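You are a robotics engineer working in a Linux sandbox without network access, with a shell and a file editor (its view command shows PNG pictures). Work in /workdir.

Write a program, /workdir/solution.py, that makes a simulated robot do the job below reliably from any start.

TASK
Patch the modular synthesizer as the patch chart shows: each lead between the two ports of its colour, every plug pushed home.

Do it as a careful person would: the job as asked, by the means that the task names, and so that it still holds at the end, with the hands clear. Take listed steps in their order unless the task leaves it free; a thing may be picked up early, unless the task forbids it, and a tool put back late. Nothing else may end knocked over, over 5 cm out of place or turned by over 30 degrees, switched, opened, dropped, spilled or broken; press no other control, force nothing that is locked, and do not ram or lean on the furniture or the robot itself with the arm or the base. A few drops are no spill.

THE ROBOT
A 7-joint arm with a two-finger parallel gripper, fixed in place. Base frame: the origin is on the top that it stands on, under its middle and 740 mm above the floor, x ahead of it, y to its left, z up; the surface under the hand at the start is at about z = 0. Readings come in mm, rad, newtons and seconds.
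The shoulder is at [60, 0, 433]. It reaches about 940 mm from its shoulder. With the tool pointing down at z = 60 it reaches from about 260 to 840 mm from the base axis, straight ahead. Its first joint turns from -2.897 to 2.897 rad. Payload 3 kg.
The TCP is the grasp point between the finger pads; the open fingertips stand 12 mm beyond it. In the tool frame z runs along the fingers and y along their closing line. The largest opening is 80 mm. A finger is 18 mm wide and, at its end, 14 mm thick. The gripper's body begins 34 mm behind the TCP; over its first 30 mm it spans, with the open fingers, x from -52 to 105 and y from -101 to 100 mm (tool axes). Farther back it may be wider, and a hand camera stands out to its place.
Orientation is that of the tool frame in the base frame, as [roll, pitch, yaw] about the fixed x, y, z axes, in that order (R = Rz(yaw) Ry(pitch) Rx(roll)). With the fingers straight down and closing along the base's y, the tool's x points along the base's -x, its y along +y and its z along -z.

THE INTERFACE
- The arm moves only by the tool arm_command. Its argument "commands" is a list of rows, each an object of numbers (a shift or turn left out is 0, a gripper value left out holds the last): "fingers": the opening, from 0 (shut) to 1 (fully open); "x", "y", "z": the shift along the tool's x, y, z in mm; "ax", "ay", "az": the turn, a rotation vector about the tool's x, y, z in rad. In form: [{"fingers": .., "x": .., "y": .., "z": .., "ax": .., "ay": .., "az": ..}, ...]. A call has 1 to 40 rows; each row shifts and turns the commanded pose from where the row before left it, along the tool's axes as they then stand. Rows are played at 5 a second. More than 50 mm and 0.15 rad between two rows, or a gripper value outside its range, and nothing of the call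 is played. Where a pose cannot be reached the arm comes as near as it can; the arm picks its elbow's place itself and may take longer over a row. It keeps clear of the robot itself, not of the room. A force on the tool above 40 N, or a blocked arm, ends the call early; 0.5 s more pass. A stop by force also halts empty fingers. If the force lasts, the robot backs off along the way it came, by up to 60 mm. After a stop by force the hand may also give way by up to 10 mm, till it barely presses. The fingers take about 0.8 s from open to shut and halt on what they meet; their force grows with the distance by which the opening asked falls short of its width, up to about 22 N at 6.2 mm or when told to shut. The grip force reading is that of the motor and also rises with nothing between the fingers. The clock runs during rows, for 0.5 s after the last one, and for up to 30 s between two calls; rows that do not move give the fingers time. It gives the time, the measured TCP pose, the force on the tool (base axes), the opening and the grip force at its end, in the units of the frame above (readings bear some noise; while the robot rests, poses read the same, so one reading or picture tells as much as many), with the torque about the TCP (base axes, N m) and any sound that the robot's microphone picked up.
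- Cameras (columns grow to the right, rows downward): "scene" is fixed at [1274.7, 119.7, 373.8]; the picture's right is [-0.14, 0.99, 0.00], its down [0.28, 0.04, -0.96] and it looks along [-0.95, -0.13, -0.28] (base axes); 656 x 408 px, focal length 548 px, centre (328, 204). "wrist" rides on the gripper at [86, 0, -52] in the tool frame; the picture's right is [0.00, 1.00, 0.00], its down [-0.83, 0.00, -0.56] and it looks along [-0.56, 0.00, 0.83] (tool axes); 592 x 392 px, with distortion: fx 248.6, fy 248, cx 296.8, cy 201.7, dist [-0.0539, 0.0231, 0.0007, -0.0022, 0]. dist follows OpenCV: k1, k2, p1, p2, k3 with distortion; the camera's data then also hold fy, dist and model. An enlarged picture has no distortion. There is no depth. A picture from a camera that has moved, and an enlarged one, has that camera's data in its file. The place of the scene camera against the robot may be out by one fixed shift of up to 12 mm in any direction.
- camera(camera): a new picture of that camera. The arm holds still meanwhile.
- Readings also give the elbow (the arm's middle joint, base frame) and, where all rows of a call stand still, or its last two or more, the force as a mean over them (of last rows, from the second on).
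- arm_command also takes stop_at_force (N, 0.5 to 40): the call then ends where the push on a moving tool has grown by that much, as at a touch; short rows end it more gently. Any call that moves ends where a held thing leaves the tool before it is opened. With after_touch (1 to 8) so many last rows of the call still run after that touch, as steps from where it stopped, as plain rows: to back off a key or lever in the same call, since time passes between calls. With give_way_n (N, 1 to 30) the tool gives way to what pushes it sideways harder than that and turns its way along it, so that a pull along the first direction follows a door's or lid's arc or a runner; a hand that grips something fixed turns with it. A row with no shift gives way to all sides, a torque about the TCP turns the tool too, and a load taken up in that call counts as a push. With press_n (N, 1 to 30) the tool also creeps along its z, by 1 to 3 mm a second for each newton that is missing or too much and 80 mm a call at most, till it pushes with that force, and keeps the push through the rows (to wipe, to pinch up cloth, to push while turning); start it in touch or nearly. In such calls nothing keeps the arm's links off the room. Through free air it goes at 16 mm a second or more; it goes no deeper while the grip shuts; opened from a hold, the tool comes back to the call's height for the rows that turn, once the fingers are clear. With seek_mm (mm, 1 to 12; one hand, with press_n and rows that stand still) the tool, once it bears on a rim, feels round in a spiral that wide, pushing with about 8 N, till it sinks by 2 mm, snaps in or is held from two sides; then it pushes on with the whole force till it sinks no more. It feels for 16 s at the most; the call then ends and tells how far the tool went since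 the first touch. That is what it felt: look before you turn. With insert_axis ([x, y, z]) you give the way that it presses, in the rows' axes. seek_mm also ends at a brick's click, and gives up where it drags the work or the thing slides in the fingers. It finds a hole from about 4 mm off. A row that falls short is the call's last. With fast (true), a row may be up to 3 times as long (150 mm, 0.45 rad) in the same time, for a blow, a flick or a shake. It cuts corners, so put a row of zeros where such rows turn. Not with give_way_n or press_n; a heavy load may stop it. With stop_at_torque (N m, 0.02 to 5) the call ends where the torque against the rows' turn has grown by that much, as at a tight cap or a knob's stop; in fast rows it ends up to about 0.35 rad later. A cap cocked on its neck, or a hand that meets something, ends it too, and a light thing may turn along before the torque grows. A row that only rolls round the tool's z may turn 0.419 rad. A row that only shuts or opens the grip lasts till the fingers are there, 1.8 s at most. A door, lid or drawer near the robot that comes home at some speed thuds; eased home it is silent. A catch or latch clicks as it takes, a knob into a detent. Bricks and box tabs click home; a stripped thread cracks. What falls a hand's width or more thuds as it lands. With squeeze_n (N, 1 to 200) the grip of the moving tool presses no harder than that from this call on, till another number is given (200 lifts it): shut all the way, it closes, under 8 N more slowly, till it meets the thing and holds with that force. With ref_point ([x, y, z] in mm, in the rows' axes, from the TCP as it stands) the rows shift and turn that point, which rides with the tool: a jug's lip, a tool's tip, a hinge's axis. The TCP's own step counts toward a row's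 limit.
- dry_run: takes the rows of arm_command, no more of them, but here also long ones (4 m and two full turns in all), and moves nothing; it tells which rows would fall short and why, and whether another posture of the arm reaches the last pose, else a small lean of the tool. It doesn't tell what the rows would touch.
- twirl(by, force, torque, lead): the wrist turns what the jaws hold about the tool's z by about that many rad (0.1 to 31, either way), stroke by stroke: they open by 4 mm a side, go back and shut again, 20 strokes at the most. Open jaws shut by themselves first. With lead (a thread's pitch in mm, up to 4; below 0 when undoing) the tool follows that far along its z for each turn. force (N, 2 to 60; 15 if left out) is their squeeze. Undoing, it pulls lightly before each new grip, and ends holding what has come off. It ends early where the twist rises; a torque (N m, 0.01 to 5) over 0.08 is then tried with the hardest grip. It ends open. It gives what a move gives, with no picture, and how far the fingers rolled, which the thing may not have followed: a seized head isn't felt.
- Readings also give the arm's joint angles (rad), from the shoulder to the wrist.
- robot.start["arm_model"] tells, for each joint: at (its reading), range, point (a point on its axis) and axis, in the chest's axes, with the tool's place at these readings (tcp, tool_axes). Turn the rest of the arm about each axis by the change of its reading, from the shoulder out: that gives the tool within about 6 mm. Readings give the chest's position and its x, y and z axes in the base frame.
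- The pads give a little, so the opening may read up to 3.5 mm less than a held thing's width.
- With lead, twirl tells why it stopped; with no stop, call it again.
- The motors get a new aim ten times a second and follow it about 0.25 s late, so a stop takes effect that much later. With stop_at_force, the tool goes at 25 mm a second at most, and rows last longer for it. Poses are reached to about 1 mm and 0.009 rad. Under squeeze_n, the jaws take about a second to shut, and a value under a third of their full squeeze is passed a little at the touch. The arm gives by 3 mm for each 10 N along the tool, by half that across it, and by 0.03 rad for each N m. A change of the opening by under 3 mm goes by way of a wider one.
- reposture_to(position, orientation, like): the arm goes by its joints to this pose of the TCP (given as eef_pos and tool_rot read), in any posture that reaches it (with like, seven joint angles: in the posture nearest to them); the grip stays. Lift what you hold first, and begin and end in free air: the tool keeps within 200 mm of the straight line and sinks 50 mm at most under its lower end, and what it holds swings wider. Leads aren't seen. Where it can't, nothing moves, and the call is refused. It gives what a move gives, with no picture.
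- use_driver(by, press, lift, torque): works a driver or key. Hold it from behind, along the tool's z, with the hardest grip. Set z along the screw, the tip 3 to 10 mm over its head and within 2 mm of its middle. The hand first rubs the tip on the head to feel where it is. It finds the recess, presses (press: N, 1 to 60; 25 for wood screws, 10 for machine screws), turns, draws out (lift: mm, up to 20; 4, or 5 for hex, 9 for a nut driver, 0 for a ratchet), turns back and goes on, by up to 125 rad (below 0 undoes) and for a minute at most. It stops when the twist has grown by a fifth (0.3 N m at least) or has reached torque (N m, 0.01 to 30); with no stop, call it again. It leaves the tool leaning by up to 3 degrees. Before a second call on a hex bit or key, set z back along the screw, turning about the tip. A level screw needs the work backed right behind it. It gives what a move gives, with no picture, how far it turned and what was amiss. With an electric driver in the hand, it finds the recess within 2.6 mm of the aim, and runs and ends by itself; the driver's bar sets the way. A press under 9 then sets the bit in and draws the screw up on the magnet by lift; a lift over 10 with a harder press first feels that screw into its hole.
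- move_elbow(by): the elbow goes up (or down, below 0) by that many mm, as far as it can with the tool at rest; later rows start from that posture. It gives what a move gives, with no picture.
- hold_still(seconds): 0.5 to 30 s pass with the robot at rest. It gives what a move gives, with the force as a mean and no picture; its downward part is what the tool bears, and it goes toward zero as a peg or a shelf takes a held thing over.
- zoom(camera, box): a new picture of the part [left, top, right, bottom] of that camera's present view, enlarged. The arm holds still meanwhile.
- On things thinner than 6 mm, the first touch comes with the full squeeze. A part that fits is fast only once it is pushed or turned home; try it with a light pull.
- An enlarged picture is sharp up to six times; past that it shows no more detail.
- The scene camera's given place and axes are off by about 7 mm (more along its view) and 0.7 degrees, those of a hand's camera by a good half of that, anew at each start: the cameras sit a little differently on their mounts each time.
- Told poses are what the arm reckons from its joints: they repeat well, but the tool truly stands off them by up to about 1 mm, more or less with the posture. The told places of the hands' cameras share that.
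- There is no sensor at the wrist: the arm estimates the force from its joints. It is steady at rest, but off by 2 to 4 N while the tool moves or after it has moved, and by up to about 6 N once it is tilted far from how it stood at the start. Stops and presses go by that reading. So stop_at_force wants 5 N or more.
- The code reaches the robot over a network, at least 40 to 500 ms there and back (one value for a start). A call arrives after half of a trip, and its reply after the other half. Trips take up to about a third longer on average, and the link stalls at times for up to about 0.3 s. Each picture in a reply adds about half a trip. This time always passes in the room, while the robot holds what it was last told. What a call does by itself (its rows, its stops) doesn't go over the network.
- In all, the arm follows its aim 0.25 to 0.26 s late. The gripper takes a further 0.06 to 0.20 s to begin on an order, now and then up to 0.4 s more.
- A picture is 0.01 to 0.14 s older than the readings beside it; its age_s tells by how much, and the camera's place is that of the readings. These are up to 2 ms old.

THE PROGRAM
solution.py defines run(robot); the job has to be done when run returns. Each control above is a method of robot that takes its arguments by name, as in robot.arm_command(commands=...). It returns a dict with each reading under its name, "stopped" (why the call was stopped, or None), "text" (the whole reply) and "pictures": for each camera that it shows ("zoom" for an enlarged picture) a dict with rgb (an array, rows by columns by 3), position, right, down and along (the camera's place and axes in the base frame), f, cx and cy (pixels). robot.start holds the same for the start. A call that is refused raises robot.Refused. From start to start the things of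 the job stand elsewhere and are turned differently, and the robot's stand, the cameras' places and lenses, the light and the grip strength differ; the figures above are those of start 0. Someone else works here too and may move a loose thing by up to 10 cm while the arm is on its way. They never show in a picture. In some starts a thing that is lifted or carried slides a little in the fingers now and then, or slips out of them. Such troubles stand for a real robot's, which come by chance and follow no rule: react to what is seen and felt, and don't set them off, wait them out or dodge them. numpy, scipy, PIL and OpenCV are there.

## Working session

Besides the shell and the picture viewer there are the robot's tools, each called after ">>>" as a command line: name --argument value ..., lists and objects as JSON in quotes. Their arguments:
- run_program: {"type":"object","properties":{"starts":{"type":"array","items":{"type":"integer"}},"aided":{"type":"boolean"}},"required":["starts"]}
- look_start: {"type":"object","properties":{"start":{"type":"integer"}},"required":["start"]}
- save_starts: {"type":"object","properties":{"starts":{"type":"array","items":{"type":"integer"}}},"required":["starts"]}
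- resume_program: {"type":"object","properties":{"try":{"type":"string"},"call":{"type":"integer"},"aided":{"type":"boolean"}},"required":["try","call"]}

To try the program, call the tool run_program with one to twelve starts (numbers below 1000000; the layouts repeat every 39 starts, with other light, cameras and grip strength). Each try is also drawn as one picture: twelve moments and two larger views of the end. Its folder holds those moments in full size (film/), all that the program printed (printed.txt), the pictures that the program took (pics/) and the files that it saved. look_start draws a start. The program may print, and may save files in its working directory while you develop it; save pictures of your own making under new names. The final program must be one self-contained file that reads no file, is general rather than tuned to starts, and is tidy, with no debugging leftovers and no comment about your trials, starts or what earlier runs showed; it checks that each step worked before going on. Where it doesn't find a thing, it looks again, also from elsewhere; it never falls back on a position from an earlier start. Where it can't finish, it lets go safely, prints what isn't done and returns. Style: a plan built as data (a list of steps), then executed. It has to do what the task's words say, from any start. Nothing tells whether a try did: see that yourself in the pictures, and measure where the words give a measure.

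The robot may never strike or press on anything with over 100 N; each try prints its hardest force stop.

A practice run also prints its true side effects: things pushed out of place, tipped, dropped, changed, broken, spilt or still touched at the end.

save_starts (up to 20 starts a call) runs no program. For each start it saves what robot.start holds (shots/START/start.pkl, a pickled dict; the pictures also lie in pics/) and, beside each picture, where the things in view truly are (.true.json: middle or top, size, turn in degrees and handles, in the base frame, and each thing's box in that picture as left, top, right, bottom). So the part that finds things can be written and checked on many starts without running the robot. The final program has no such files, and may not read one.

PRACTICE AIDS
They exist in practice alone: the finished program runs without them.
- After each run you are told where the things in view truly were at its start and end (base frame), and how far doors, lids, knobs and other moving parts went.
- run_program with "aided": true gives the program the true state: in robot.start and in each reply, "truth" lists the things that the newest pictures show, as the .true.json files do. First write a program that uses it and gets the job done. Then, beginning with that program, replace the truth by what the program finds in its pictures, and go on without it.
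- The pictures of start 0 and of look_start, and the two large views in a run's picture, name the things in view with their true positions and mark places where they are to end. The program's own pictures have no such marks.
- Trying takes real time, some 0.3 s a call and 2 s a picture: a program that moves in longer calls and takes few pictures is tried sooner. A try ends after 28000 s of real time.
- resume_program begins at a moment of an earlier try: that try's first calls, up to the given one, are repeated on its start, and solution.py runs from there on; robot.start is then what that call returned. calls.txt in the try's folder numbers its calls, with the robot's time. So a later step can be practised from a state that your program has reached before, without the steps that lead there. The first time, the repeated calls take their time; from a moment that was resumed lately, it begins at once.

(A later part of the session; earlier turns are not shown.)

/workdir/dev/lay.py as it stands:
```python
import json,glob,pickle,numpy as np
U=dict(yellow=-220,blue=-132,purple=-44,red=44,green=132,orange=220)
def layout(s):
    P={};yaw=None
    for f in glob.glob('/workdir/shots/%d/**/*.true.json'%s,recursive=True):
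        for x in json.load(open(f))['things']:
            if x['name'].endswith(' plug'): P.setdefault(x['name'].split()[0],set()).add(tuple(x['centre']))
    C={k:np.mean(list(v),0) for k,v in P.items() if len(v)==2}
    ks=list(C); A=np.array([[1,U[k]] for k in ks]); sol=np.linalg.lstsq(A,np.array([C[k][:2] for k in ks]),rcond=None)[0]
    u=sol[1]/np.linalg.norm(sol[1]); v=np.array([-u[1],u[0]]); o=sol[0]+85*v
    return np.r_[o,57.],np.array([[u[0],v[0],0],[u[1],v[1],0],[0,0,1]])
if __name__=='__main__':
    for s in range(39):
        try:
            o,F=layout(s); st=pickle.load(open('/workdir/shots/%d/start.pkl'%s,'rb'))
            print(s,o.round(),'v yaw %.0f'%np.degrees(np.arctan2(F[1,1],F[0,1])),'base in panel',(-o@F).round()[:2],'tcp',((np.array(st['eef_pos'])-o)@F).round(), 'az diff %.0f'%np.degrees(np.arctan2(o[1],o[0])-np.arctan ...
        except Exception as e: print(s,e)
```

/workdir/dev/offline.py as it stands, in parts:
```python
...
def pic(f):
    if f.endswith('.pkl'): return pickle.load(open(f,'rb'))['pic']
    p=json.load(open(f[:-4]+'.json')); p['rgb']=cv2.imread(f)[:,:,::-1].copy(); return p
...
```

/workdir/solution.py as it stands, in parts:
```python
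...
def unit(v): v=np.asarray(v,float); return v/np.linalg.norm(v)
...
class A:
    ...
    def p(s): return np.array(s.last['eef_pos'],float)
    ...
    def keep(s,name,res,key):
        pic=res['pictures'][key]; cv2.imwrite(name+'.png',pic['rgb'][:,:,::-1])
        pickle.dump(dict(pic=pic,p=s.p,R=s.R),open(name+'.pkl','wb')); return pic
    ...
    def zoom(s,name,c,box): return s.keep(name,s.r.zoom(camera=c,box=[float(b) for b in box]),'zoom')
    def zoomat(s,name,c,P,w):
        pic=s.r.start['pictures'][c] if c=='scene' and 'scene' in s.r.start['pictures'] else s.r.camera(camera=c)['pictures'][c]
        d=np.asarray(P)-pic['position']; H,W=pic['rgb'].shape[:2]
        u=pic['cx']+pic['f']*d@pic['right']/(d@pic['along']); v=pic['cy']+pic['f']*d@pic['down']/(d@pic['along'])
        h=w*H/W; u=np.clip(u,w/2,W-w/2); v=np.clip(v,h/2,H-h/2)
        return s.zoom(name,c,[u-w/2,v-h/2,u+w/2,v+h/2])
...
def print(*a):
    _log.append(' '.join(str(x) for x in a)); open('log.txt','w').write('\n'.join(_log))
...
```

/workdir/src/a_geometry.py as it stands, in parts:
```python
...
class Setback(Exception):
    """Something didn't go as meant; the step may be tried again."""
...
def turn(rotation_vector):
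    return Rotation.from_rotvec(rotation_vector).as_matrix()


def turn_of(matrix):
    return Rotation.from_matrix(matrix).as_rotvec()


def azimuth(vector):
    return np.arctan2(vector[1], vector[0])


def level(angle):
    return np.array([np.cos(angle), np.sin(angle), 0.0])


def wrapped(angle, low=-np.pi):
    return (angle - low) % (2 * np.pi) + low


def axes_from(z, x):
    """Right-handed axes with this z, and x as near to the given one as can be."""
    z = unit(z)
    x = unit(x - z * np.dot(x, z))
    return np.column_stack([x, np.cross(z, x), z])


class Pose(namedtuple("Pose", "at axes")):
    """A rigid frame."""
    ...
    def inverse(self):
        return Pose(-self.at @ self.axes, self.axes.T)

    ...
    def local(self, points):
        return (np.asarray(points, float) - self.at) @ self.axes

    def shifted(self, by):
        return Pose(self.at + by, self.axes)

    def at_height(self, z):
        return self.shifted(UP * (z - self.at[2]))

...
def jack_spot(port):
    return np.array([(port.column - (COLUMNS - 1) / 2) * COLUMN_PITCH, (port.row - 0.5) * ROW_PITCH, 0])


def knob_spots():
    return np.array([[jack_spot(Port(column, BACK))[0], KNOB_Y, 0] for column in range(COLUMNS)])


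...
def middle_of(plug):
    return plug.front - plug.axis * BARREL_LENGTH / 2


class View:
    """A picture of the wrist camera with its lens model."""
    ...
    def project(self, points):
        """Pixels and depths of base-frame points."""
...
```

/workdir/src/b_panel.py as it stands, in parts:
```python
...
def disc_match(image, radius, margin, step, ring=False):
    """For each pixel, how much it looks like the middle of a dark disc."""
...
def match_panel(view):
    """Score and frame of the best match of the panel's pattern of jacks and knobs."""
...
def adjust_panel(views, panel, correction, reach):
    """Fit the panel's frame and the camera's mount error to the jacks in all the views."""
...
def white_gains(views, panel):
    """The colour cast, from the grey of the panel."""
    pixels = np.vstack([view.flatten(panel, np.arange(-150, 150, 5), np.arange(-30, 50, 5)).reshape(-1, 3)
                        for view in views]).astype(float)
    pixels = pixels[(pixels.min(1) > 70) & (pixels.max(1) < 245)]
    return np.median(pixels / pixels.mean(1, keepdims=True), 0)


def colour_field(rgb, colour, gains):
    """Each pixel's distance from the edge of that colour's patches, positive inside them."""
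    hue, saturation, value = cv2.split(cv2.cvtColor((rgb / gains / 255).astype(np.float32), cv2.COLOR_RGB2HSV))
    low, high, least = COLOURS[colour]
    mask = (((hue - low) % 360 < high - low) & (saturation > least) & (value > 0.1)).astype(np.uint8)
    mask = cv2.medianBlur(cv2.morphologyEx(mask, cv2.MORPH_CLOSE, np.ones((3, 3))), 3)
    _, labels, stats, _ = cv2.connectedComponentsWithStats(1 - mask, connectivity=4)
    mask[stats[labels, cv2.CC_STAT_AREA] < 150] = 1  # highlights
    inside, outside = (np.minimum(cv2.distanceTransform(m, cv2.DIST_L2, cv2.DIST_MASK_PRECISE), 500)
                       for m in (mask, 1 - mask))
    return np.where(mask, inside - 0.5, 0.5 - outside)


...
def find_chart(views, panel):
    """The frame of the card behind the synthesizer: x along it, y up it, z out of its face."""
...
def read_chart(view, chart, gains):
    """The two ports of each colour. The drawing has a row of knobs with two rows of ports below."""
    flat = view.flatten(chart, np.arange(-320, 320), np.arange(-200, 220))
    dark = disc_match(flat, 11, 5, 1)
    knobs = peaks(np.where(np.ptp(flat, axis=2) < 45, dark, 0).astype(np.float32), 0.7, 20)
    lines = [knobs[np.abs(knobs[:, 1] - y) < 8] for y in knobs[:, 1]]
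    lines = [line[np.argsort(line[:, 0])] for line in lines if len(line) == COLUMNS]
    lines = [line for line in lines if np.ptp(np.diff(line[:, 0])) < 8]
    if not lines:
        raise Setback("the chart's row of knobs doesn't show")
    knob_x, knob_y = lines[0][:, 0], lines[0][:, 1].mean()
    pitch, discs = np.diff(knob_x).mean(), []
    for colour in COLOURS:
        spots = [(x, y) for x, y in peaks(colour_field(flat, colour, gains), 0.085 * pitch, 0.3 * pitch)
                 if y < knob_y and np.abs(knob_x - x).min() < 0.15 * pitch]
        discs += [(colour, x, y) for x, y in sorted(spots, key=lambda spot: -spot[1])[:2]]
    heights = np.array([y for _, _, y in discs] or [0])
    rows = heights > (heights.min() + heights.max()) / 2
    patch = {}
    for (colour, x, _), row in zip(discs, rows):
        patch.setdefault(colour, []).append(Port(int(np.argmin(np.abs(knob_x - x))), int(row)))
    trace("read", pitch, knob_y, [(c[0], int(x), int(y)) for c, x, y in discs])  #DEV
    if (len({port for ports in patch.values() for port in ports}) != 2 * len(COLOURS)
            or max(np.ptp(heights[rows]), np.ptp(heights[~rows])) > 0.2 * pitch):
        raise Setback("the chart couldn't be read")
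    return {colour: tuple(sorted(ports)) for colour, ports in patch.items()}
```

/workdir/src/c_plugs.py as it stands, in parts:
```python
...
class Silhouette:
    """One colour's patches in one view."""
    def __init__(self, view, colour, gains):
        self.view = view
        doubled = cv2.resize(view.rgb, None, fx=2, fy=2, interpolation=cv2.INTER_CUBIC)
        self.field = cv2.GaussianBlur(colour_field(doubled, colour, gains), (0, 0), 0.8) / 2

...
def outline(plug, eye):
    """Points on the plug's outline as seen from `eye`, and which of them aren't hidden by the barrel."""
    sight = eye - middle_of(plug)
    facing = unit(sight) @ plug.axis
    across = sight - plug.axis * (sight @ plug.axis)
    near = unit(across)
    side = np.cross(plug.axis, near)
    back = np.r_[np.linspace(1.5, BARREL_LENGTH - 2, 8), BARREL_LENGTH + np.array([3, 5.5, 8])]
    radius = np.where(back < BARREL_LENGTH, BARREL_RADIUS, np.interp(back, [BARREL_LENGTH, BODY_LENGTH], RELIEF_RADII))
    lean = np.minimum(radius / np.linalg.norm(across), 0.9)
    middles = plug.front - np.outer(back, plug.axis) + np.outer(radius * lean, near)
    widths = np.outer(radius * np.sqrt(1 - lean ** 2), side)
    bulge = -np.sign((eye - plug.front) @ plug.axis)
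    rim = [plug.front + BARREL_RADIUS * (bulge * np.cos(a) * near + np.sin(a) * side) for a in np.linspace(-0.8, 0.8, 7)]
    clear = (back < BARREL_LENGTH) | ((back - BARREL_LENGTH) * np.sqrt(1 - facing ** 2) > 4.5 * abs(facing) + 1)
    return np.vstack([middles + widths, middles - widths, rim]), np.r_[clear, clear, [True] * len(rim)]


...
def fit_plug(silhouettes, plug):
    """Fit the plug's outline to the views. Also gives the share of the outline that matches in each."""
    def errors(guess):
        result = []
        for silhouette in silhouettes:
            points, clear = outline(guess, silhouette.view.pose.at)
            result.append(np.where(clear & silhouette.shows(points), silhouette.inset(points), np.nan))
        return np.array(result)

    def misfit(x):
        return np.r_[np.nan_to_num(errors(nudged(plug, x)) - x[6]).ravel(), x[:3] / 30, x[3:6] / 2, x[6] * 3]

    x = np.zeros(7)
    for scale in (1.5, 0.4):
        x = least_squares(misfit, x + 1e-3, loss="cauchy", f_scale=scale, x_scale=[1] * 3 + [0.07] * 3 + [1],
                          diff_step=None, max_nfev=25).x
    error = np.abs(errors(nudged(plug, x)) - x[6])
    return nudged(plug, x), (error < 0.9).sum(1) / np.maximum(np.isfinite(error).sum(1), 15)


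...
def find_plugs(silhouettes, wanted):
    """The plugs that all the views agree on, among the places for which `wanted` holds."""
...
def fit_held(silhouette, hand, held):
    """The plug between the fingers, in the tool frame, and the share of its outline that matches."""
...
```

View /workdir/view/m.png

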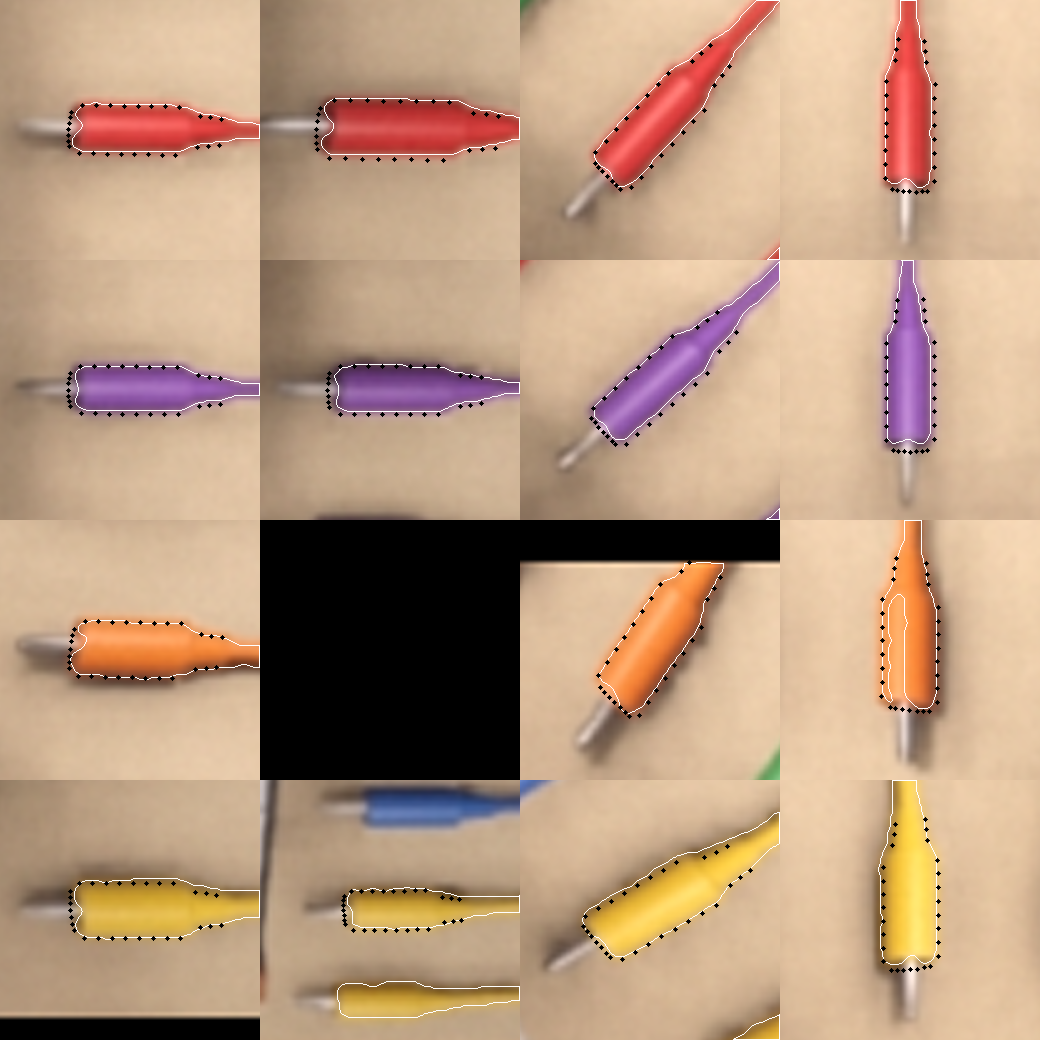

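View /workdir/view/m2.png

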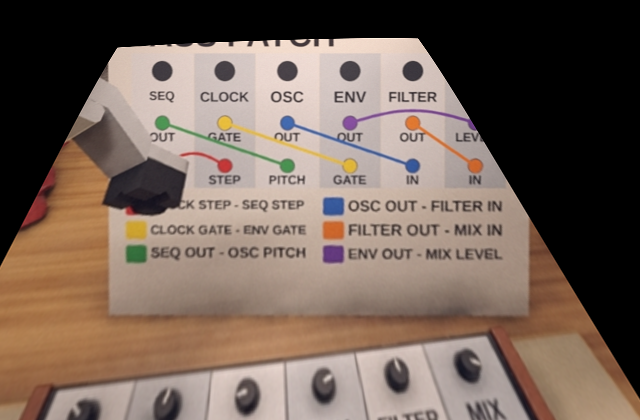

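```bash
cd /workdir; python3 - <<'E'
import re
s=open('src/b_panel.py').read()
s=s.replace("def colour_field(rgb, colour, gains):","def colour_field(rgb, colour, gains, highlight_area):").replace("< 150] = 1  # highlights","< highlight_area] = 1")
s=s.replace("colour_field(flat, colour, gains), 0.085","colour_field(flat, colour, gains, 50), 0.085").replace("disc_match(flat, 11, 5, 1)","disc_match(flat, 10.5, 5, 1)")
open('src/b_panel.py','w').write(s)
s=open('src/c_plugs.py').read()
s=s.replace("        self.field = cv2.GaussianBlur(colour_field(doubled, colour, gains), (0, 0), 0.8) / 2","        field = colour_field(doubled, colour, gains, (view.focal[0] / 10) ** 2)\n        self.field = cv2.GaussianBlur(field, (0, 0), 0.8) / 2")
s=s.replace("    rim = [plug.front + BARREL_RADIUS * (bulge * np.cos(a) * near + np.sin(a) * side) for a in np.linspace(-0.8, 0.8, 7)]","    rim = [plug.front + BARREL_RADIUS * (bulge * np.cos(a) * near + np.sin(a) * side)\n           for a in (-0.9, -0.7, -0.5, 0.5, 0.7, 0.9)]")
s=s.replace("""x_scale=[1] * 3 + [0.07] * 3 + [1],
                          diff_step=None, max_nfev=25).x""","""x_scale=[1] * 3 + [0.07] * 3 + [1],
                          max_nfev=25).x""")
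open('src/c_plugs.py','w').write(s)
E
cat > src/d_arm.py <<'E'
# ---------------------------------------------------------------- the arm

def hand_axes(heading, tilt):
    """The camera's side of the hand faces `heading`; `tilt` swings the fingers from straight down to that side."""
    return axes_from(level(heading) * np.sin(tilt) - UP * np.cos(tilt), level(heading) * np.cos(tilt) + UP * np.sin(tilt))


def heading_of(hand):
    return azimuth(hand.axes[:, 1]) + np.pi / 2


def wrist_turn(hand):
    """Roughly the last joint's angle at this pose, on the side of its stop that it can reach."""
    return wrapped(azimuth(hand.at) + np.pi - heading_of(hand), -3.6)


def poses_between(start, goal, step):
    """Even steps to the goal, turning the way round that the wrist allows."""
    yaw = wrapped(azimuth(goal.at) - azimuth(start.at)) - wrist_turn(goal) + wrist_turn(start)
    rest = turn_of(turn(-UP * yaw) @ goal.axes @ start.axes.T)
    angle = np.hypot(abs(yaw) + abs(rest[2]), np.linalg.norm(rest[:2]))
    count = int(np.ceil(max(np.linalg.norm(goal.at - start.at) / step, angle / min(0.14, step / 180), 1)))
    return [Pose(start.at + (goal.at - start.at) * t, turn(UP * yaw * t) @ turn(rest * t) @ start.axes)
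            for t in np.arange(1, count + 1) / count]


class Arm:
    """Moves, fingers and the wrist camera."""

    def __init__(self, robot):
        self.robot, self.state = robot, robot.start
        self.mount = self.pose.inverse() @ View(robot.start["pictures"]["wrist"]).told
        self.correction = np.zeros(6)

    @property
    def pose(self):
        return Pose(np.array(self.state["eef_pos"], float), Rotation.from_euler("xyz", self.state["tool_rot"]).as_matrix())

    @property
    def opening(self):
        return self.state["gripper_width"]

    def command(self, rows, **options):
        self.state = self.robot.arm_command(commands=rows, **options)
        return self.state["stopped"]

    def rows_through(self, goals, step):
        poses = [self.pose]
        for goal in goals:
            poses += poses_between(poses[-1], goal, step)
        moves = [a.inverse() @ b for a, b in zip(poses, poses[1:])]
        return [dict(zip(("x", "y", "z", "ax", "ay", "az"), map(float, np.r_[move.at, turn_of(move.axes)])))
                for move in moves]

    def move(self, *goals, step=45, opening=None):
        rows = self.rows_through(goals, step)
        if opening is not None:
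            rows[0]["fingers"] = opening / 80
        for first in range(0, len(rows), 40):
            if self.command(rows[first:first + 40]):
                trace("STOP", self.state["stopped"], self.pose.at)  #DEV
                raise Setback(f"a move was stopped ({self.state['stopped']})")
        miss = self.pose.inverse() @ goals[-1]
        trace("  move", goals[-1].at.round(), len(rows), "miss %.1f %.3f" % (np.linalg.norm(miss.at), np.linalg.norm(turn_of(miss.axes))), "F %.0f" % np.linalg.norm(self.state["ft_force"]), np.array(self.state["joint angles"]))  #DEV
        if np.linalg.norm(miss.at) > 8 or np.linalg.norm(turn_of(miss.axes)) > 0.08:
            raise Setback("a pose is out of reach")

    def reaches(self, *goals):
        rows = self.rows_through(goals, 150)
        return len(rows) <= 40 and "every row is in reach" in self.robot.dry_run(commands=rows)["text"]

    def fingers(self, opening):
        self.command([{"fingers": opening / 80}])

    def raise_elbow(self):
        if self.state["elbow"][2] < 640:
            self.state = self.robot.move_elbow(by=200)

    def press_down(self, force, **options):
        """Creep straight down until the tool pushes with that force; tells whether a snap was heard."""
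        self.command([{}] * 3, press_n=force, insert_axis=[float(v) for v in -self.pose.axes[2]], **options)
        trace("press", force, options, self.state["stopped"], [l for l in self.state["text"].split("\n") if "heard" in l or "touch" in l])  #DEV
        return "snap" in self.state["text"]

    def looking(self, eye, heading, pitch=0.0):
        """The hand pose that puts the camera at `eye`, looking down or by `pitch` towards the heading."""
        along = self.mount.axes[:, 2]
        axes = hand_axes(heading, pitch - np.arctan2(along[0], along[2]))
        return Pose(np.asarray(eye, float) - axes @ self.mount.at, axes)

    def look(self):
        return View(self.robot.camera(camera="wrist")["pictures"]["wrist"], self.correction)

    def look_between_fingers(self, spot):
        """An enlarged view of a tool-frame spot, and the hand's pose when it was taken."""
        lens = View(self.robot.start["pictures"]["wrist"])
        lens.pose = self.mount
        size = np.array(lens.rgb.shape[1::-1], float)
        half = size / 6.5
        middle = np.clip(lens.project(spot)[0], half, size - half)
        reply = self.robot.zoom(camera="wrist", box=[float(v) for v in np.r_[middle - half, middle + half]])
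        view = View(reply["pictures"]["zoom"], self.correction)
        return view, view.told @ self.mount.inverse()


E
cat > src/e_plan.py <<'E'
# ---------------------------------------------------------------- room for the hand

def box_surface(low, high, spacing):
    ticks = [np.linspace(a, b, max(2, int(np.ceil((b - a) / spacing)) + 1)) for a, b in zip(low, high)]
    points = np.array(list(itertools.product(*ticks)))
    return points[(np.isclose(points, low) | np.isclose(points, high)).any(1)]


BODY_POINTS = np.vstack([box_surface((x0, -half, z0), (x1, half, z1), 9 if z1 > -100 else 30)
                         for x0, x1, half, z0, z1 in HAND_BOXES])
FINGER_POINTS = np.vstack([box_surface((-FINGER_HALF_WIDTH, y, -37), (FINGER_HALF_WIDTH, y + FINGER_THICKNESS, FINGER_END), 5)
                           for y in (OPENING / 2, -OPENING / 2 - FINGER_THICKNESS)])


def box_distance(points, low, high):
    beyond = np.maximum(low - points, points - high)
    return np.linalg.norm(np.maximum(beyond, 0), axis=1) + np.minimum(beyond.max(1), 0)


def rod_distance(points, start, end, radius):
    along = np.clip((points - start) @ (end - start) / np.sum((end - start) ** 2), 0, 1)
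    return np.linalg.norm(points - start - np.outer(along, end - start), axis=1) - radius


class Room:
    """The rigid things that the hand has to keep clear of."""

    def __init__(self, panel, chart, filled, loose=()):
        self.panel, self.chart = panel, chart
        self.rods = [(spot, spot + UP * (KNOB_HEIGHT - 6), KNOB_RADIUS) for spot in panel.place(knob_spots())]
        self.rods += [(spot, spot + UP * (BODY_LENGTH + 4), BARREL_RADIUS)
                      for spot in (panel.place(jack_spot(port)) for port in filled)]
        self.rods += [(plug.front, plug.front - plug.axis * BARREL_LENGTH, BARREL_RADIUS) for plug in loose]
        self.floor = panel.at[2] - PANEL_HEIGHT + MAT_THICKNESS

    def distance(self, points):
        on_chart = self.chart.local(points)
        gaps = [points[:, 2].min() - self.floor,
                box_distance(self.panel.local(points), CASE_LOW, CASE_HIGH).min(),
                box_distance(on_chart, np.array([-300, -300, -200]), np.array([300, 260, 4])).min(),
                rod_distance(points, -UP * 100, -UP * 70, 170).min()]
        low = points[points[:, 2] < self.panel.at[2] + 80]
        return min(gaps + [rod_distance(low, *rod).min() for rod in self.rods if len(low)])

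    def crowding(self, hand):
        """0 where the hand has ample room, growing as it gets tight, infinite where it would touch."""
        body, fingers = (self.distance(hand.place(points)) for points in (BODY_POINTS, FINGER_POINTS))
        if body < 2 or fingers < 0.5:
            return np.inf
        return (max(0, 14 - body) / 5) ** 2 + (max(0, 5 - fingers) / 5) ** 2


def held_plug(slant, depth):
    """A plug in the tool frame, at `slant` to the fingers, whose corner reaches `depth` past its axis."""
    axis = np.array([np.sin(slant), 0, np.cos(slant)])
    across = np.array([-axis[2], 0, axis[0]])
    corner = np.array([-FINGER_HALF_WIDTH, 0, FINGER_END])
    return Plug(corner - across * depth + axis * (19 - depth / 4), axis)


def hand_holding(held, plug, side):
    """The hand pose at which `held` coincides with `plug`, the hand leaning out to `side` of it."""
    return Pose(plug.front, axes_from(plug.axis, side)) @ Pose(held.front, axes_from(held.axis, -UP)).inverse()


def grips_for(plug, room):
    """Ways to take hold of a loose plug, as (cost, hand pose, plug in the tool frame)."""
    steep = abs(plug.axis[2]) > 0.8
    upper = unit(UP - plug.axis * plug.axis[2] + 1e-6)
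    grips = []
    for slant, roll in itertools.product((40, 43, 48, 54), range(-180, 180, 30) if steep else (0, -10, 10)):
        for depth in (8, 6.5, 5, 4.2, 3.4):
            held = held_plug(np.radians(slant), depth)
            hand = hand_holding(held, plug, turn(plug.axis * np.radians(roll)) @ upper)
            cost = room.crowding(hand)
            if np.isfinite(cost):
                preferred = 43 if abs(plug.axis[2]) < 0.15 else 50
                cost += ((slant - preferred) / 8) ** 2 + (8 - depth) / 4 + (abs(hand.axes[2, 1]) / 0.15) ** 2
                grips.append((cost, hand, held))
                break
    return sorted(grips, key=lambda grip: grip[0])


def approaches_for(held, jack, lean, room):
    """Ways to stand the held plug in the jack, best first, as (cost, azimuth that the hand leans to)."""
    ways = []
    for offset in np.radians(np.arange(-180, 180, 15)):
        hand = hand_holding(held, Plug(jack, -UP), level(lean + offset))
        cost = room.crowding(hand) + (offset / 0.6) ** 2
        if np.isfinite(cost):
            ways.append((cost, lean + offset))
    return sorted(ways)


E
cat > src/f_job.py <<'E'
# ---------------------------------------------------------------- the job

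Step = namedtuple("Step", "action arguments")
TRAVEL_HEIGHT = 290.0


class Job:
    """What is known of the scene, and the actions that the plan's steps name."""

    def __init__(self, robot):
        self.arm = Arm(robot)
        self.panel = self.chart = self.gains = None
        self.patch = {}    # colour -> its two ports
        self.filled = {}   # port -> colour
        self.loose = {}    # colour -> loose plugs as last seen
        self.aim = np.zeros(3)

    def jack(self, port):
        return self.panel.place(jack_spot(port))

    @property
    def backwards(self):
        return azimuth(self.panel.axes[:, 1])

    def room(self, but=None):
        return Room(self.panel, self.chart, self.filled,
                    [plug for colour, plugs in self.loose.items() if colour != but for plug in plugs])

    def travel(self, goal, opening=None, height=TRAVEL_HEIGHT):
        """Go up, over and down to the goal."""
        start = self.arm.pose
        top = max(height, start.at[2], goal.at[2])
        way = [start.at_height(max(height, start.at[2])), goal.at_height(max(height, goal.at[2])), goal]
        self.arm.move(*[pose for pose, before in zip(way, [start] + way)
                        if pose is goal or np.linalg.norm(pose.at - before.at) > 1], opening=opening)

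    # -- survey

    def find_panel(self):
        arm = self.arm
        arm.move(arm.pose.at_height(450), opening=0)
        facing, best = azimuth(arm.pose.at), (0.0, None)
        for offset in np.radians([0, -45, 45, -90, 90]):
            bearing = np.clip(facing + offset, -2.4, 2.4)
            arm.move(Pose(level(bearing) * 370 + UP * 450, hand_axes(bearing + np.pi, 0.1)))
            best = max(best, match_panel(arm.look()), key=lambda match: match[0])
            trace("match", best[0], best[1] and best[1].at)  #DEV
            if best[0] > 0.66:
                break
        if best[0] < 0.5:
            raise Setback("the synthesizer wasn't found")
        arm.move(arm.looking(best[1].at + UP * 330, azimuth(best[1].at) + np.pi))
        view = arm.look()
        score, self.panel = match_panel(view)
        trace("match", score, self.panel and self.panel.at)  #DEV
        if score < 0.55:
            raise Setback("the synthesizer wasn't found")
        return view

    def survey(self):
        arm = self.arm
        views = [self.find_panel()]
        for eye, swing, pitch in (((0, -70, 290), 0, 0), ((90, -70, 300), 0.25, 0.65), ((0, -20, 330), 0, 0.75),
                                  ((-90, -70, 300), -0.25, 0.65), ((-130, -110, 270), -0.5, 0.15), ((130, -110, 270), 0.5, 0.15)):
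            arm.move(arm.looking(self.panel.place(eye), self.backwards + swing, pitch))
            views.append(arm.look())
        for reach in (14, 4):
            self.panel, arm.correction = adjust_panel(views, self.panel, arm.correction, reach)
        self.gains = white_gains(views[:2], self.panel)
        self.chart = find_chart(views[2:5], self.panel)
        readings = []
        for view in views[2:5]:
            try:
                readings.append(read_chart(view, self.chart, self.gains))
            except Setback:
                pass
        if not readings or any(reading != readings[0] for reading in readings):
            raise Setback("the chart couldn't be read")
        self.patch = readings[0]
        for colour in self.patch:
            self.loose[colour] = self.loose_plugs([views[1]] + views[5:], colour)[0]
            trace(colour, self.patch[colour], [self.panel.local(p.front) for p in self.loose[colour]])  #DEV

    # -- finding loose plugs

    def loose_plugs(self, views, colour):
        taken = [self.jack(port) + UP * 18 for port, owner in self.filled.items() if owner == colour]

        def wanted(points):
            height = points[..., 2] - self.panel.at[2]
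            free = [np.linalg.norm(points - spot, axis=-1) > 22 for spot in taken]
            return np.all([height > -PANEL_HEIGHT, height < 70, self.chart.local(points)[..., 2] > 10] + free, axis=0)

        silhouettes = [Silhouette(view, colour, self.gains) for view in views]
        return [plug for plug in find_plugs(silhouettes, wanted) if wanted(middle_of(plug))], silhouettes

    def look_around(self, spot, heading):
        """Three views of the spot from above."""
        views = []
        for ahead, aside, up in ((20, 85, 190), (-45, 0, 235), (20, -85, 190)):
            eye = spot + level(heading) * ahead + level(heading + np.pi / 2) * aside
            eye[2] = self.panel.at[2] + up + (60 if self.panel.local(spot)[1] > -70 else 0)
            pose = self.arm.looking(eye, heading)
            if views:
                self.arm.move(pose)
            else:
                self.travel(pose, opening=0)
            views.append(self.arm.look())
        return views

    def search(self, colour, spot, heading):
        """The loose plugs of that colour: first where they are expected, then all about the synthesizer."""
        places = [spot] + [self.panel.place([x, y, -46]) for y in (-130, 20) for x in (0, -170, 170)]
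        for place in places:
            plugs, silhouettes = self.loose_plugs(self.look_around(place, heading), colour)
            if plugs:
                self.loose[colour] = plugs
                return plugs, silhouettes
        raise Setback(f"no loose {colour} plug was found")

    # -- one plug

    def choose(self, plugs, colour, port, lean, favour):
        room, options = self.room(but=colour), []
        for plug in plugs:
            for cost, hand, held in grips_for(plug, room)[:4]:
                ways = approaches_for(held, self.jack(port), lean, room)
                if ways:
                    options.append((cost + ways[0][0] - favour @ plug.front / 60, plug, hand, held))
        if not options:
            raise Setback(f"the {colour} plug can't be gripped where it lies")
        return min(options, key=lambda option: option[0])[1:]

    def pick(self, colour, plug, silhouettes, hand, held):
        arm = self.arm
        self.travel(hand.shifted(UP * 70), opening=OPENING, height=190)
        closer, shares = fit_plug(silhouettes + [Silhouette(arm.look(), colour, self.gains)], plug)
        trace("pick", colour, self.panel.local(plug.front), plug.axis @ self.panel.axes, "refit", closer.front - plug.front, shares, "held", held)  #DEV
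        if shares[-1] < 0.5:
            raise Setback(f"the {colour} plug has moved")
        hand = hand_holding(held, closer, -hand.axes[:, 2])
        arm.move(hand.shifted(UP * 12), step=25)
        arm.move(hand, step=8)
        snapshot(self, "grip")  #DEV
        arm.fingers(0)
        trace("grip", arm.opening, arm.pose.at - hand.at)  #DEV
        if not 8.3 < arm.opening < 12:
            raise Setback(f"the fingers missed the {colour} plug's barrel")

    def measure(self, colour, held):
        view, hand = self.arm.look_between_fingers(held.front - held.axis * 10)
        held, share = fit_held(Silhouette(view, colour, self.gains), hand, held)
        if share < 0.55 or self.arm.opening < 7:
            raise Setback(f"the {colour} plug isn't in the fingers as it should be")
        return held

    def insert(self, colour, port, held, side):
        arm, jack = self.arm, self.jack(port)

        def over(height):
            return hand_holding(held, Plug(jack + self.aim + UP * (TIP_LENGTH + height), -UP), side)

        def gap():
            return arm.pose.place(held.front) - jack

        for seek in (4, 5, 7):
            held = self.measure(colour, held)
            arm.move(over(10), step=12)
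            arm.move(over(2.5), step=8)
            snapshot(self, "aim")  #DEV
            before = gap()  #DEV
            snapped = arm.press_down(15, seek_mm=seek)
            trace("seek", before @ self.panel.axes, gap() @ self.panel.axes, snapped)  #DEV
            if gap()[2] < 9 and (not snapped or gap()[2] > 0.8):
                snapped |= arm.press_down(24)
                trace("push", gap() @ self.panel.axes, snapped)  #DEV
            if gap()[2] < (2.5 if snapped else 1.0):
                return
            arm.move(arm.pose.shifted(UP * (TIP_LENGTH + 25 - gap()[2])), step=12)
        raise Setback(f"the {colour} plug didn't go home")

    def let_go(self):
        arm = self.arm
        arm.fingers(OPENING)
        arm.move(arm.pose.shifted(-arm.pose.axes[:, 2] * 45), step=15)

    def plug_in(self, colour, port):
        arm, jack = self.arm, self.jack(port)
        other = next(p for p in self.patch[colour] if p != port)
        first = other not in self.filled
        forwards = -level(self.backwards)
        lean = self.backwards if first else self.backwards + np.pi
        if first:
            spot = np.mean([middle_of(p) for p in self.loose[colour]] or [self.panel.place([0, -100, -46])], axis=0)
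        else:
            spot = self.jack(other) + forwards * 170
        plugs, silhouettes = self.search(colour, spot, lean)
        plug, hand, held = self.choose(plugs, colour, port, lean, unit(jack - self.jack(other)) * first)
        self.pick(colour, plug, silhouettes, hand, held)
        ways = approaches_for(held, jack, lean, self.room(but=colour))
        side = level(ways[0][1])
        trace("approach", [(round(c, 1), round(np.degrees(wrapped(a - self.backwards)))) for c, a in ways[:4]])  #DEV

        def tip_at(offset):
            return hand_holding(held, Plug(jack + offset + UP * TIP_LENGTH, -UP), side)

        if first:
            arm.move(arm.pose.at_height(200), tip_at(forwards * 190 + UP * 145), step=25)
            arm.move(tip_at(forwards * 190 + UP * 75), tip_at(forwards * 70 + UP * 35), tip_at(UP * 25), step=15)
        else:
            arm.move(arm.pose.shifted(UP * 70 + unit((self.jack(other) - plug.front) * [1, 1, 0]) * 15),
                     tip_at(forwards * 60 + UP * 45), tip_at(UP * 25), step=18)
        self.insert(colour, port, held, side)
        self.filled[port] = colour
        self.loose[colour] = []
        snapshot(self, "in")  #DEV
        self.let_go()
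        arm.move(arm.pose.at_height(TRAVEL_HEIGHT))
        arm.raise_elbow()
        snapshot(self, "done")  #DEV

    def park(self):
        self.travel(Pose(self.panel.place([0, -120, 280]), hand_axes(azimuth(self.panel.at) + np.pi, 0)))

    def recover(self):
        self.arm.fingers(OPENING)
        self.arm.move(self.arm.pose.shifted(-self.arm.pose.axes[:, 2] * 30), step=15)


def build_plan(patch):
    """Work from the right end to the left, each lead's back-row plug first."""
    plan = []
    for colour, ports in sorted(patch.items(), key=lambda item: (-item[1][1].column, ORDER * item[1][0].column)):
        for port in sorted(ports, key=lambda port: (-port.row, port.column * (-ORDER if port.row else 1))):
            plan.append(Step("plug_in", (colour, port)))
    return plan + [Step("park", ())]


def attempt(job, step, tries=3):
    for _ in range(tries):
        try:
            trace("STEP", step, job.arm.state["clock"])  #DEV
            return getattr(job, step.action)(*step.arguments) or True
        except Setback as setback:
            trace("SETBACK", setback)  #DEV
            snapshot(job, "setback")  #DEV
            job.recover()
    return False


def run(robot):
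    job = Job(robot)
    if not attempt(job, Step("survey", ())):
        print("not done: survey")
        return
    for step in build_plan(job.patch):
        if not attempt(job, step):
            print("not done:", step)
            break
E
cat > dev/hooks.py <<'E'


# ---- development hooks
import time, traceback
np.set_printoptions(precision=2, suppress=True, linewidth=200)
_lines = []; _count = [0]; _t0 = time.time()
def trace(*a):
    _lines.append(" ".join(str(round(float(x), 3) if isinstance(x, (float, np.floating)) else x) for x in a).replace("array", "").replace("np.float64", ""))
    open("log.txt", "w").write("\n".join(_lines) + "\n")
def snapshot(job, name):
    if name not in SNAPS or job.panel is None: return
    r = job.arm.robot; pic = r.start["pictures"]["scene"]; P = job.panel.place([0, -50, 20]); d = P - pic["position"]; H, W = pic["rgb"].shape[:2]
    z = d @ pic["along"]; u = pic["cx"] + pic["f"] * (d @ pic["right"]) / z; v = pic["cy"] + pic["f"] * (d @ pic["down"]) / z
    w = min(W, 520 * pic["f"] / z); h = w * H / W; u = np.clip(u, w / 2, W - w / 2); v = np.clip(v, h / 2, H - h / 2)
    im = r.zoom(camera="scene", box=[float(x) for x in (u - w / 2, v - h / 2, u + w / 2, v + h / 2)])["pictures"]["zoom"]["rgb"]
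    _count[0] += 1; cv2.imwrite("s%02d_%s.png" % (_count[0], name), im[:, :, ::-1]); trace("snap", _count[0], name)
_run = run
def run(robot):
    global ORDER
    ORDER = 1 if int(abs(robot.start["eef_pos"][0]) * 10) % 2 else -1
    trace("ORDER", ORDER)
    try: _run(robot)
    except Exception: trace(traceback.format_exc())
    trace("real time", time.time() - _t0)
E
cat > dev/build.sh <<'E'
#!/bin/bash
# dev/build.sh dev "snap names" | final
cd /workdir
if [ "$1" = final ]; then cat src/[a-z]_*.py | grep -v '#DEV$' > solution.py
else cat src/[a-z]_*.py dev/hooks.py > solution.py; echo "SNAPS = '$2'.split()" >> solution.py; fi
python3 -c "import ast;ast.parse(open('solution.py').read())" && wc -l solution.py
E
chmod +x dev/build.sh; dev/build.sh dev "grip in done setback"
cat > dev/t5.py <<'E'
exec(open('dev/offline.py').read())
vs=[View(pic('runs/006_start0/v%d.pkl'%i)) for i in range(6)]
s,P=match_panel(vs[0]); P,e=adjust_panel(vs,P,np.zeros(6),14)
ch=find_chart([vs[5],vs[0],vs[1],vs[2]],P); back=azimuth(P.axes[:,1])
room=Room(P,ch,[]); print(len(BODY_POINTS),len(FINGER_POINTS))
for pl in (Plug(np.array([253,-39,16.6]),np.array([0,-1.,0])),Plug(np.array([429,-39,16.6]),np.array([0,-1.,0])),Plug(np.array([429,50,19]),unit([.4,1.,-.45]))):
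    t=time.time(); G=grips_for(pl,room); print(time.time()-t)
    for c,h,held in G[:3]: print(c,h.at,h.axes[:,2],h.axes[:,0],held, room.distance(h.place(BODY_POINTS)))
held=grips_for(Plug(np.array([429,-39,16.6]),np.array([0,-1.,0])),room)[0][2]; heldB=G[0][2]
filled=[]
for port,first in ((Port(4,1),1),(Port(5,0),0),(Port(3,1),1),(Port(5,1),0),(Port(2,1),1),(Port(4,0),0),(Port(1,1),1),(Port(3,0),0),(Port(0,1),1),(Port(2,0),0),(Port(0,0),1),(Port(1,0),0)):
    t=time.time(); w=approaches_for(held if first else heldB,P.place(jack_spot(port)),back+(0 if first else np.pi),Room(P,ch,filled)); filled.append(port)
    print(port,[(round(float(c),1),round(np.degrees(wrapped(a-back)))) for c,a in w[:6]],round(time.time()-t,2))
d=pickle.load(open('runs/007_start0/yellowgw.pkl','rb')); v=View(d['pic'],e); h=Pose(d['p'],d['R'])
print(fit_held(Silhouette(v,'yellow',np.array([1.06,.98,.96])),h,held))
d=pickle.load(open('runs/007_start0/yellowtipw.pkl','rb')); print(View(d['pic']).told.axes.T@d['R'], View(d['pic']).centre)
E
python3 dev/t5.py
```

```text
958 solution.py
adjust [12, 12, 11, 12, 12, 12] [-2.22 -1.21 -1.21] [-6.59 -1.58 -4.46] [ 494.36 -113.8    57.17    3.14] 0.236
chart 461 424 [ 41.47 173.46  31.92] [-0.08 -0.86  0.5 ]
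1500 332
0.06286931037902832
1.6664274957964225 [253.   -18.41  27.17] [-0.   -0.73 -0.68] [ 0.   -0.68  0.73] Plug(front=array([ 6.31,  0.  , 22.26]), axis=array([0.68, 0.  , 0.73])) 12.069534352841053
1.907984591201989 [253.   -19.71  27.34] [-0.   -0.67 -0.74] [ 0.   -0.74  0.67] Plug(front=array([ 7.15,  0.  , 20.89]), axis=array([0.74, 0.  , 0.67])) 18.536208304754812
3.028398547286869 [253.   -17.64  27.01] [-0.   -0.77 -0.64] [ 0.   -0.64  0.77] Plug(front=array([ 5.76,  0.  , 23.05]), axis=array([0.64, 0.  , 0.77])) 8.146765945041835
0.061214447021484375
1.6664274957964225 [429.   -18.41  27.17] [-0.   -0.73 -0.68] [ 0.   -0.68  0.73] Plug(front=array([ 6.31,  0.  , 22.26]), axis=array([0.68, 0.  , 0.73])) 12.069534352841053
1.907984591201989 [429.   -19.71  27.34] [-0.   -0.67 -0.74] [ 0.   -0.74  0.67] Plug(front=array([ 7.15,  0.  , 20.89]), axis=array([0.74, 0.  , 0.67])) 18.536208304754812
3.028398547286869 [429.   -17.64  27.01] [-0.   -0.77 -0.64] [ 0.   -0.64  0.77] Plug(front=array([ 5.76,  0.  , 23.05]), axis=array([0.64, 0.  , 0.77])) 8.146765945041835
0.013488292694091797
0.06250000001379306 [423.71  36.77  32.47] [ 0.12  0.31 -0.94] [0.35 0.88 0.33] Plug(front=array([ 8.99,  0.  , 17.43]), axis=array([0.74, 0.  , 0.67])) 36.04588245074298
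0.2500000000137931 [424.25  38.14  31.92] [ 0.09  0.21 -0.97] [0.36 0.9  0.23] Plug(front=array([ 9.46,  0.  , 15.52]), axis=array([0.81, 0.  , 0.59])) 43.92869247020878
0.7656250000137931 [423.24  35.6   32.81] [ 0.15  0.38 -0.91] [0.34 0.85 0.41] Plug(front=array([ 8.44,  0.  , 18.98]), axis=array([0.68, 0.  , 0.73])) 29.35772189346104
Port(column=4, row=1) [(4.6, 45), (6.0, -75), (6.8, -45), (6.9, -90), (8.2, -60), (10.6, -105)] 0.02
Port(column=5, row=0) [(0.2, -180), (0.4, 165), (0.4, -165), (1.0, 150), (1.0, -150), (1.9, -135)] 0.03
Port(column=3, row=1) [(4.6, 45), (6.2, 30), (16.3, 135), (19.0, 150), (21.4, -150), (23.0, 165)] 0.03
Port(column=5, row=1) [(5.0, -105), (7.1, -90), (9.6, -75), (12.4, -60)] 0.03
Port(column=2, row=1) [(2.8, 30), (4.6, 45), (16.3, 135), (19.0, 150), (23.0, 165), (25.0, -165)] 0.03
Port(column=4, row=0) [(0.2, -180), (0.4, 165), (0.6, -165), (1.1, 150)] 0.03
Port(column=1, row=1) [(1.1, 30), (4.6, 45), (6.0, 75), (6.9, 90), (8.2, 60), (10.6, 105)] 0.03
Port(column=3, row=0) [(0.2, -180), (0.4, 165), (1.1, 150), (5.1, -165)] 0.04
Port(column=0, row=1) [(0.8, 30), (1.7, 45), (3.1, 60), (4.8, 75), (5.1, 15), (6.9, 90)] 0.04
Port(column=2, row=0) [(0.2, -180), (0.4, 165), (1.1, 150), (5.1, -165)] 0.04
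Port(column=0, row=0) [(4.8, 75), (6.9, 90), (9.3, 105), (12.2, 120), (15.4, 135), (16.5, -120)] 0.04
Port(column=1, row=0) [(0.2, -180), (0.6, 165), (5.1, -165)] 0.05
held [ 0.57  0.64 -1.52] -2.34 18 0.944 0.095
(Plug(front=array([ 6.49,  0.64, 21.1 ]), axis=array([0.65, 0.  , 0.76])), np.float64(0.9444444444444444))
[[ 0.    1.    0.  ]
 [-0.83  0.   -0.56]
 [-0.56 -0.    0.83]] [298.5 143.4]
```

>>> run_program --starts '[0,6,10,13]'

```text
start 0: the program ran to its end; ended at 35 s after 21 calls; force stops 0; side effects: none; picture: runs/014_start0/film.png
truly, at the start (base frame, mm): red patch lead middle [451.0, 52.0, 14.0]; red plug middle [473.0, -29.0, 17.0], turned 180.0 degrees; red plug middle [429.0, -29.0, 17.0], turned -180.0 degrees; yellow patch lead middle [715.0, 51.0, 14.0]; yellow plug middle [737.0, -29.0, 17.0], turned 180.0 degrees; yellow plug middle [693.0, -29.0, 17.0], turned -180.0 degrees; green patch lead middle [363.0, 52.0, 14.0]; green plug middle [385.0, -29.0, 17.0], turned 180.0 degrees; green plug middle [341.0, -29.0, 17.0], turned -180.0 degrees; blue patch lead middle [627.0, 51.0, 14.0]; blue plug middle [649.0, -29.0, 17.0], turned 180.0 degrees; blue plug middle [605.0, -29.0, 17.0], turned -180.0 degrees; orange patch lead middle [275.0, 51.0, 14.0]; orange plug middle [297.0, -29.0, 17.0], turned 180.0 degrees; orange plug middle [253.0, -29.0, 17.0], turned -180.0 degrees; purple patch lead middle [539.0, 51.0, 14.0]
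truly, at the end (base frame, mm): red patch lead middle [451.0, 52.0, 14.0]; red plug middle [473.0, -29.0, 17.0], turned 180.0 degrees; red plug middle [429.0, -29.0, 17.0], turned -180.0 degrees; yellow patch lead middle [715.0, 51.0, 14.0]; yellow plug middle [737.0, -29.0, 17.0], turned 180.0 degrees; yellow plug middle [693.0, -29.0, 17.0], turned -180.0 degrees; green patch lead middle [363.0, 52.0, 14.0]; green plug middle [385.0, -29.0, 17.0], turned 180.0 degrees; green plug middle [341.0, -29.0, 17.0], turned -180.0 degrees; blue patch lead middle [627.0, 51.0, 14.0]; blue plug middle [649.0, -29.0, 17.0], turned 180.0 degrees; blue plug middle [605.0, -29.0, 17.0], turned -180.0 degrees; orange patch lead middle [275.0, 51.0, 14.0]; orange plug middle [297.0, -29.0, 17.0], turned 180.0 degrees; orange plug middle [253.0, -29.0, 17.0], turned -180.0 degrees; purple patch lead middle [539.0, 51.0, 14.0]

start 6: the program ran to its end; ended at 130 s after 82 calls; force stops 0; side effects: none; picture: runs/014_start6/film.png
truly, at the start (base frame, mm): red patch lead middle [450.0, 164.0, 14.0]; red plug middle [471.0, 82.0, 17.0], turned 179.0 degrees; red plug middle [427.0, 83.0, 17.0], turned 179.0 degrees; yellow patch lead middle [714.0, 158.0, 14.0]; yellow plug middle [734.0, 77.0, 17.0], turned 179.0 degrees; yellow plug middle [691.0, 78.0, 17.0], turned 179.0 degrees; green patch lead middle [363.0, 165.0, 14.0]; green plug middle [383.0, 84.0, 17.0], turned 179.0 degrees; green plug middle [339.0, 85.0, 17.0], turned 179.0 degrees; blue patch lead middle [626.0, 160.0, 14.0]; blue plug middle [647.0, 79.0, 17.0], turned 179.0 degrees; blue plug middle [603.0, 80.0, 17.0], turned 179.0 degrees; orange patch lead middle [274.0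, 166.0, 14.0]; orange plug middle [295.0, 86.0, 17.0], turned 179.0 degrees; orange plug middle [251.0, 86.0, 17.0], turned 179.0 degrees; purple patch lead middle [538.0, 161.0, 14.0]
truly, at the end (base frame, mm): red patch lead middle [450.0, 164.0, 14.0]; red plug middle [471.0, 82.0, 17.0], turned 179.0 degrees; red plug middle [427.0, 83.0, 17.0], turned 179.0 degrees; yellow patch lead middle [714.0, 158.0, 14.0]; yellow plug middle [734.0, 77.0, 17.0], turned 179.0 degrees; yellow plug middle [691.0, 78.0, 17.0], turned 179.0 degrees; green patch lead middle [363.0, 165.0, 14.0]; green plug middle [383.0, 84.0, 17.0], turned 179.0 degrees; green plug middle [339.0, 85.0, 17.0], turned 179.0 degrees; blue patch lead middle [626.0, 160.0, 14.0]; blue plug middle [647.0, 79.0, 17.0], turned 179.0 degrees; blue plug middle [603.0, 80.0, 17.0], turned 179.0 degrees; orange patch lead middle [274.0, 166.0, 14.0]; orange plug middle [295.0, 86.0, 17.0], turned 179.0 degrees; orange plug middle [251.0, 86.0, 17.0], turned 179.0 degrees; purple patch lead middle [408.0, 12.0, 105.0]

start 10: the program ran to its end; ended at 98 s after 60 calls; force stops 0; side effects: none; picture: runs/014_start10/film.png
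truly, at the start (base frame, mm): red patch lead middle [544.0, -55.0, 14.0]; red plug middle [522.0, 26.0, 17.0], turned 0.0 degrees; red plug middle [566.0, 26.0, 17.0], turned 0.0 degrees; yellow patch lead middle [280.0, -54.0, 14.0]; yellow plug middle [258.0, 26.0, 17.0], turned 0.0 degrees; yellow plug middle [302.0, 26.0, 17.0], turned 0.0 degrees; green patch lead middle [632.0, -55.0, 14.0]; green plug middle [610.0, 26.0, 17.0], turned 0.0 degrees; green plug middle [654.0, 26.0, 17.0], turned 0.0 degrees; blue patch lead middle [368.0, -55.0, 14.0]; blue plug middle [346.0, 26.0, 17.0], turned 0.0 degrees; blue plug middle [390.0, 26.0, 17.0], turned 0.0 degrees; orange patch lead middle [720.0, -55.0, 14.0]; orange plug middle [698.0, 26.0, 17.0], turned 0.0 degrees; orange plug middle [742.0, 25.0, 17.0], turned 0.0 degrees; purple patch lead middle [456.0, -55.0, 14.0]
truly, at the end (base frame, mm): red patch lead middle [544.0, -55.0, 14.0]; red plug middle [522.0, 26.0, 17.0], turned 0.0 degrees; red plug middle [566.0, 26.0, 17.0], turned 0.0 degrees; yellow patch lead middle [280.0, -54.0, 14.0]; yellow plug middle [258.0, 26.0, 17.0], turned 0.0 degrees; yellow plug middle [302.0, 26.0, 17.0], turned 0.0 degrees; green patch lead middle [632.0, -55.0, 14.0]; green plug middle [610.0, 26.0, 17.0], turned 0.0 degrees; green plug middle [654.0, 26.0, 17.0], turned 0.0 degrees; blue patch lead middle [368.0, -55.0, 14.0]; blue plug middle [346.0, 26.0, 17.0], turned 0.0 degrees; blue plug middle [390.0, 26.0, 17.0], turned 0.0 degrees; orange patch lead middle [720.0, -55.0, 14.0]; orange plug middle [698.0, 26.0, 17.0], turned 0.0 degrees; orange plug middle [742.0, 25.0, 17.0], turned 0.0 degrees; purple patch lead middle [456.0, -55.0, 14.0]
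not done: survey

start 13: the program ran to its end; ended at 150 s after 80 calls; force stops 0; side effects: none; picture: runs/014_start13/film.png
truly, at the start (base frame, mm): red patch lead middle [211.0, 433.0, 14.0]; red plug middle [285.0, 393.0, 17.0], turned -134.0 degrees; red plug middle [254.0, 361.0, 17.0], turned -134.0 degrees; yellow patch lead middle [395.0, 623.0, 14.0]; yellow plug middle [468.0, 583.0, 17.0], turned -134.0 degrees; yellow plug middle [437.0, 551.0, 17.0], turned -134.0 degrees; green patch lead middle [150.0, 370.0, 14.0]; green plug middle [223.0, 329.0, 17.0], turned -134.0 degrees; green plug middle [193.0, 298.0, 17.0], turned -134.0 degrees; blue patch lead middle [334.0, 560.0, 14.0]; blue plug middle [407.0, 519.0, 17.0], turned -134.0 degrees; blue plug middle [376.0, 488.0, 17.0], turned -134.0 degrees; orange patch lead middle [89.0, 306.0, 14.0]; orange plug middle [162.0, 266.0, 17.0], turned -134.0 degrees; orange plug middle [132.0, 234.0, 17.0], turned -134.0 degrees; purple patch lead middle [272.0, 496.0, 14.0]
truly, at the end (base frame, mm): red patch lead middle [211.0, 433.0, 14.0]; red plug middle [285.0, 393.0, 17.0], turned -134.0 degrees; red plug middle [254.0, 361.0, 17.0], turned -135.0 degrees; yellow patch lead middle [395.0, 623.0, 14.0]; green patch lead middle [150.0, 370.0, 14.0]; green plug middle [224.0, 330.0, 17.0], turned -133.0 degrees; green plug middle [193.0, 298.0, 17.0], turned -134.0 degrees; blue patch lead middle [334.0, 560.0, 14.0]; orange patch lead middle [334.0, 318.0, 91.0]; orange plug middle [317.0, 277.0, 68.0], turned 71.0 degrees; orange plug middle [256.0, 316.0, 29.0], turned 62.0 degrees; purple patch lead middle [272.0, 496.0, 14.0]; purple plug middle [346.0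, 456.0, 17.0], turned -134.0 degrees; purple plug middle [315.0, 424.0, 17.0], turned -134.0 degrees; beige project board middle [311.0, 397.0, 6.0], turned -134.0 degrees; modular synthesizer middle [376.0, 335.0, 40.0], turned -134.0 degrees
```

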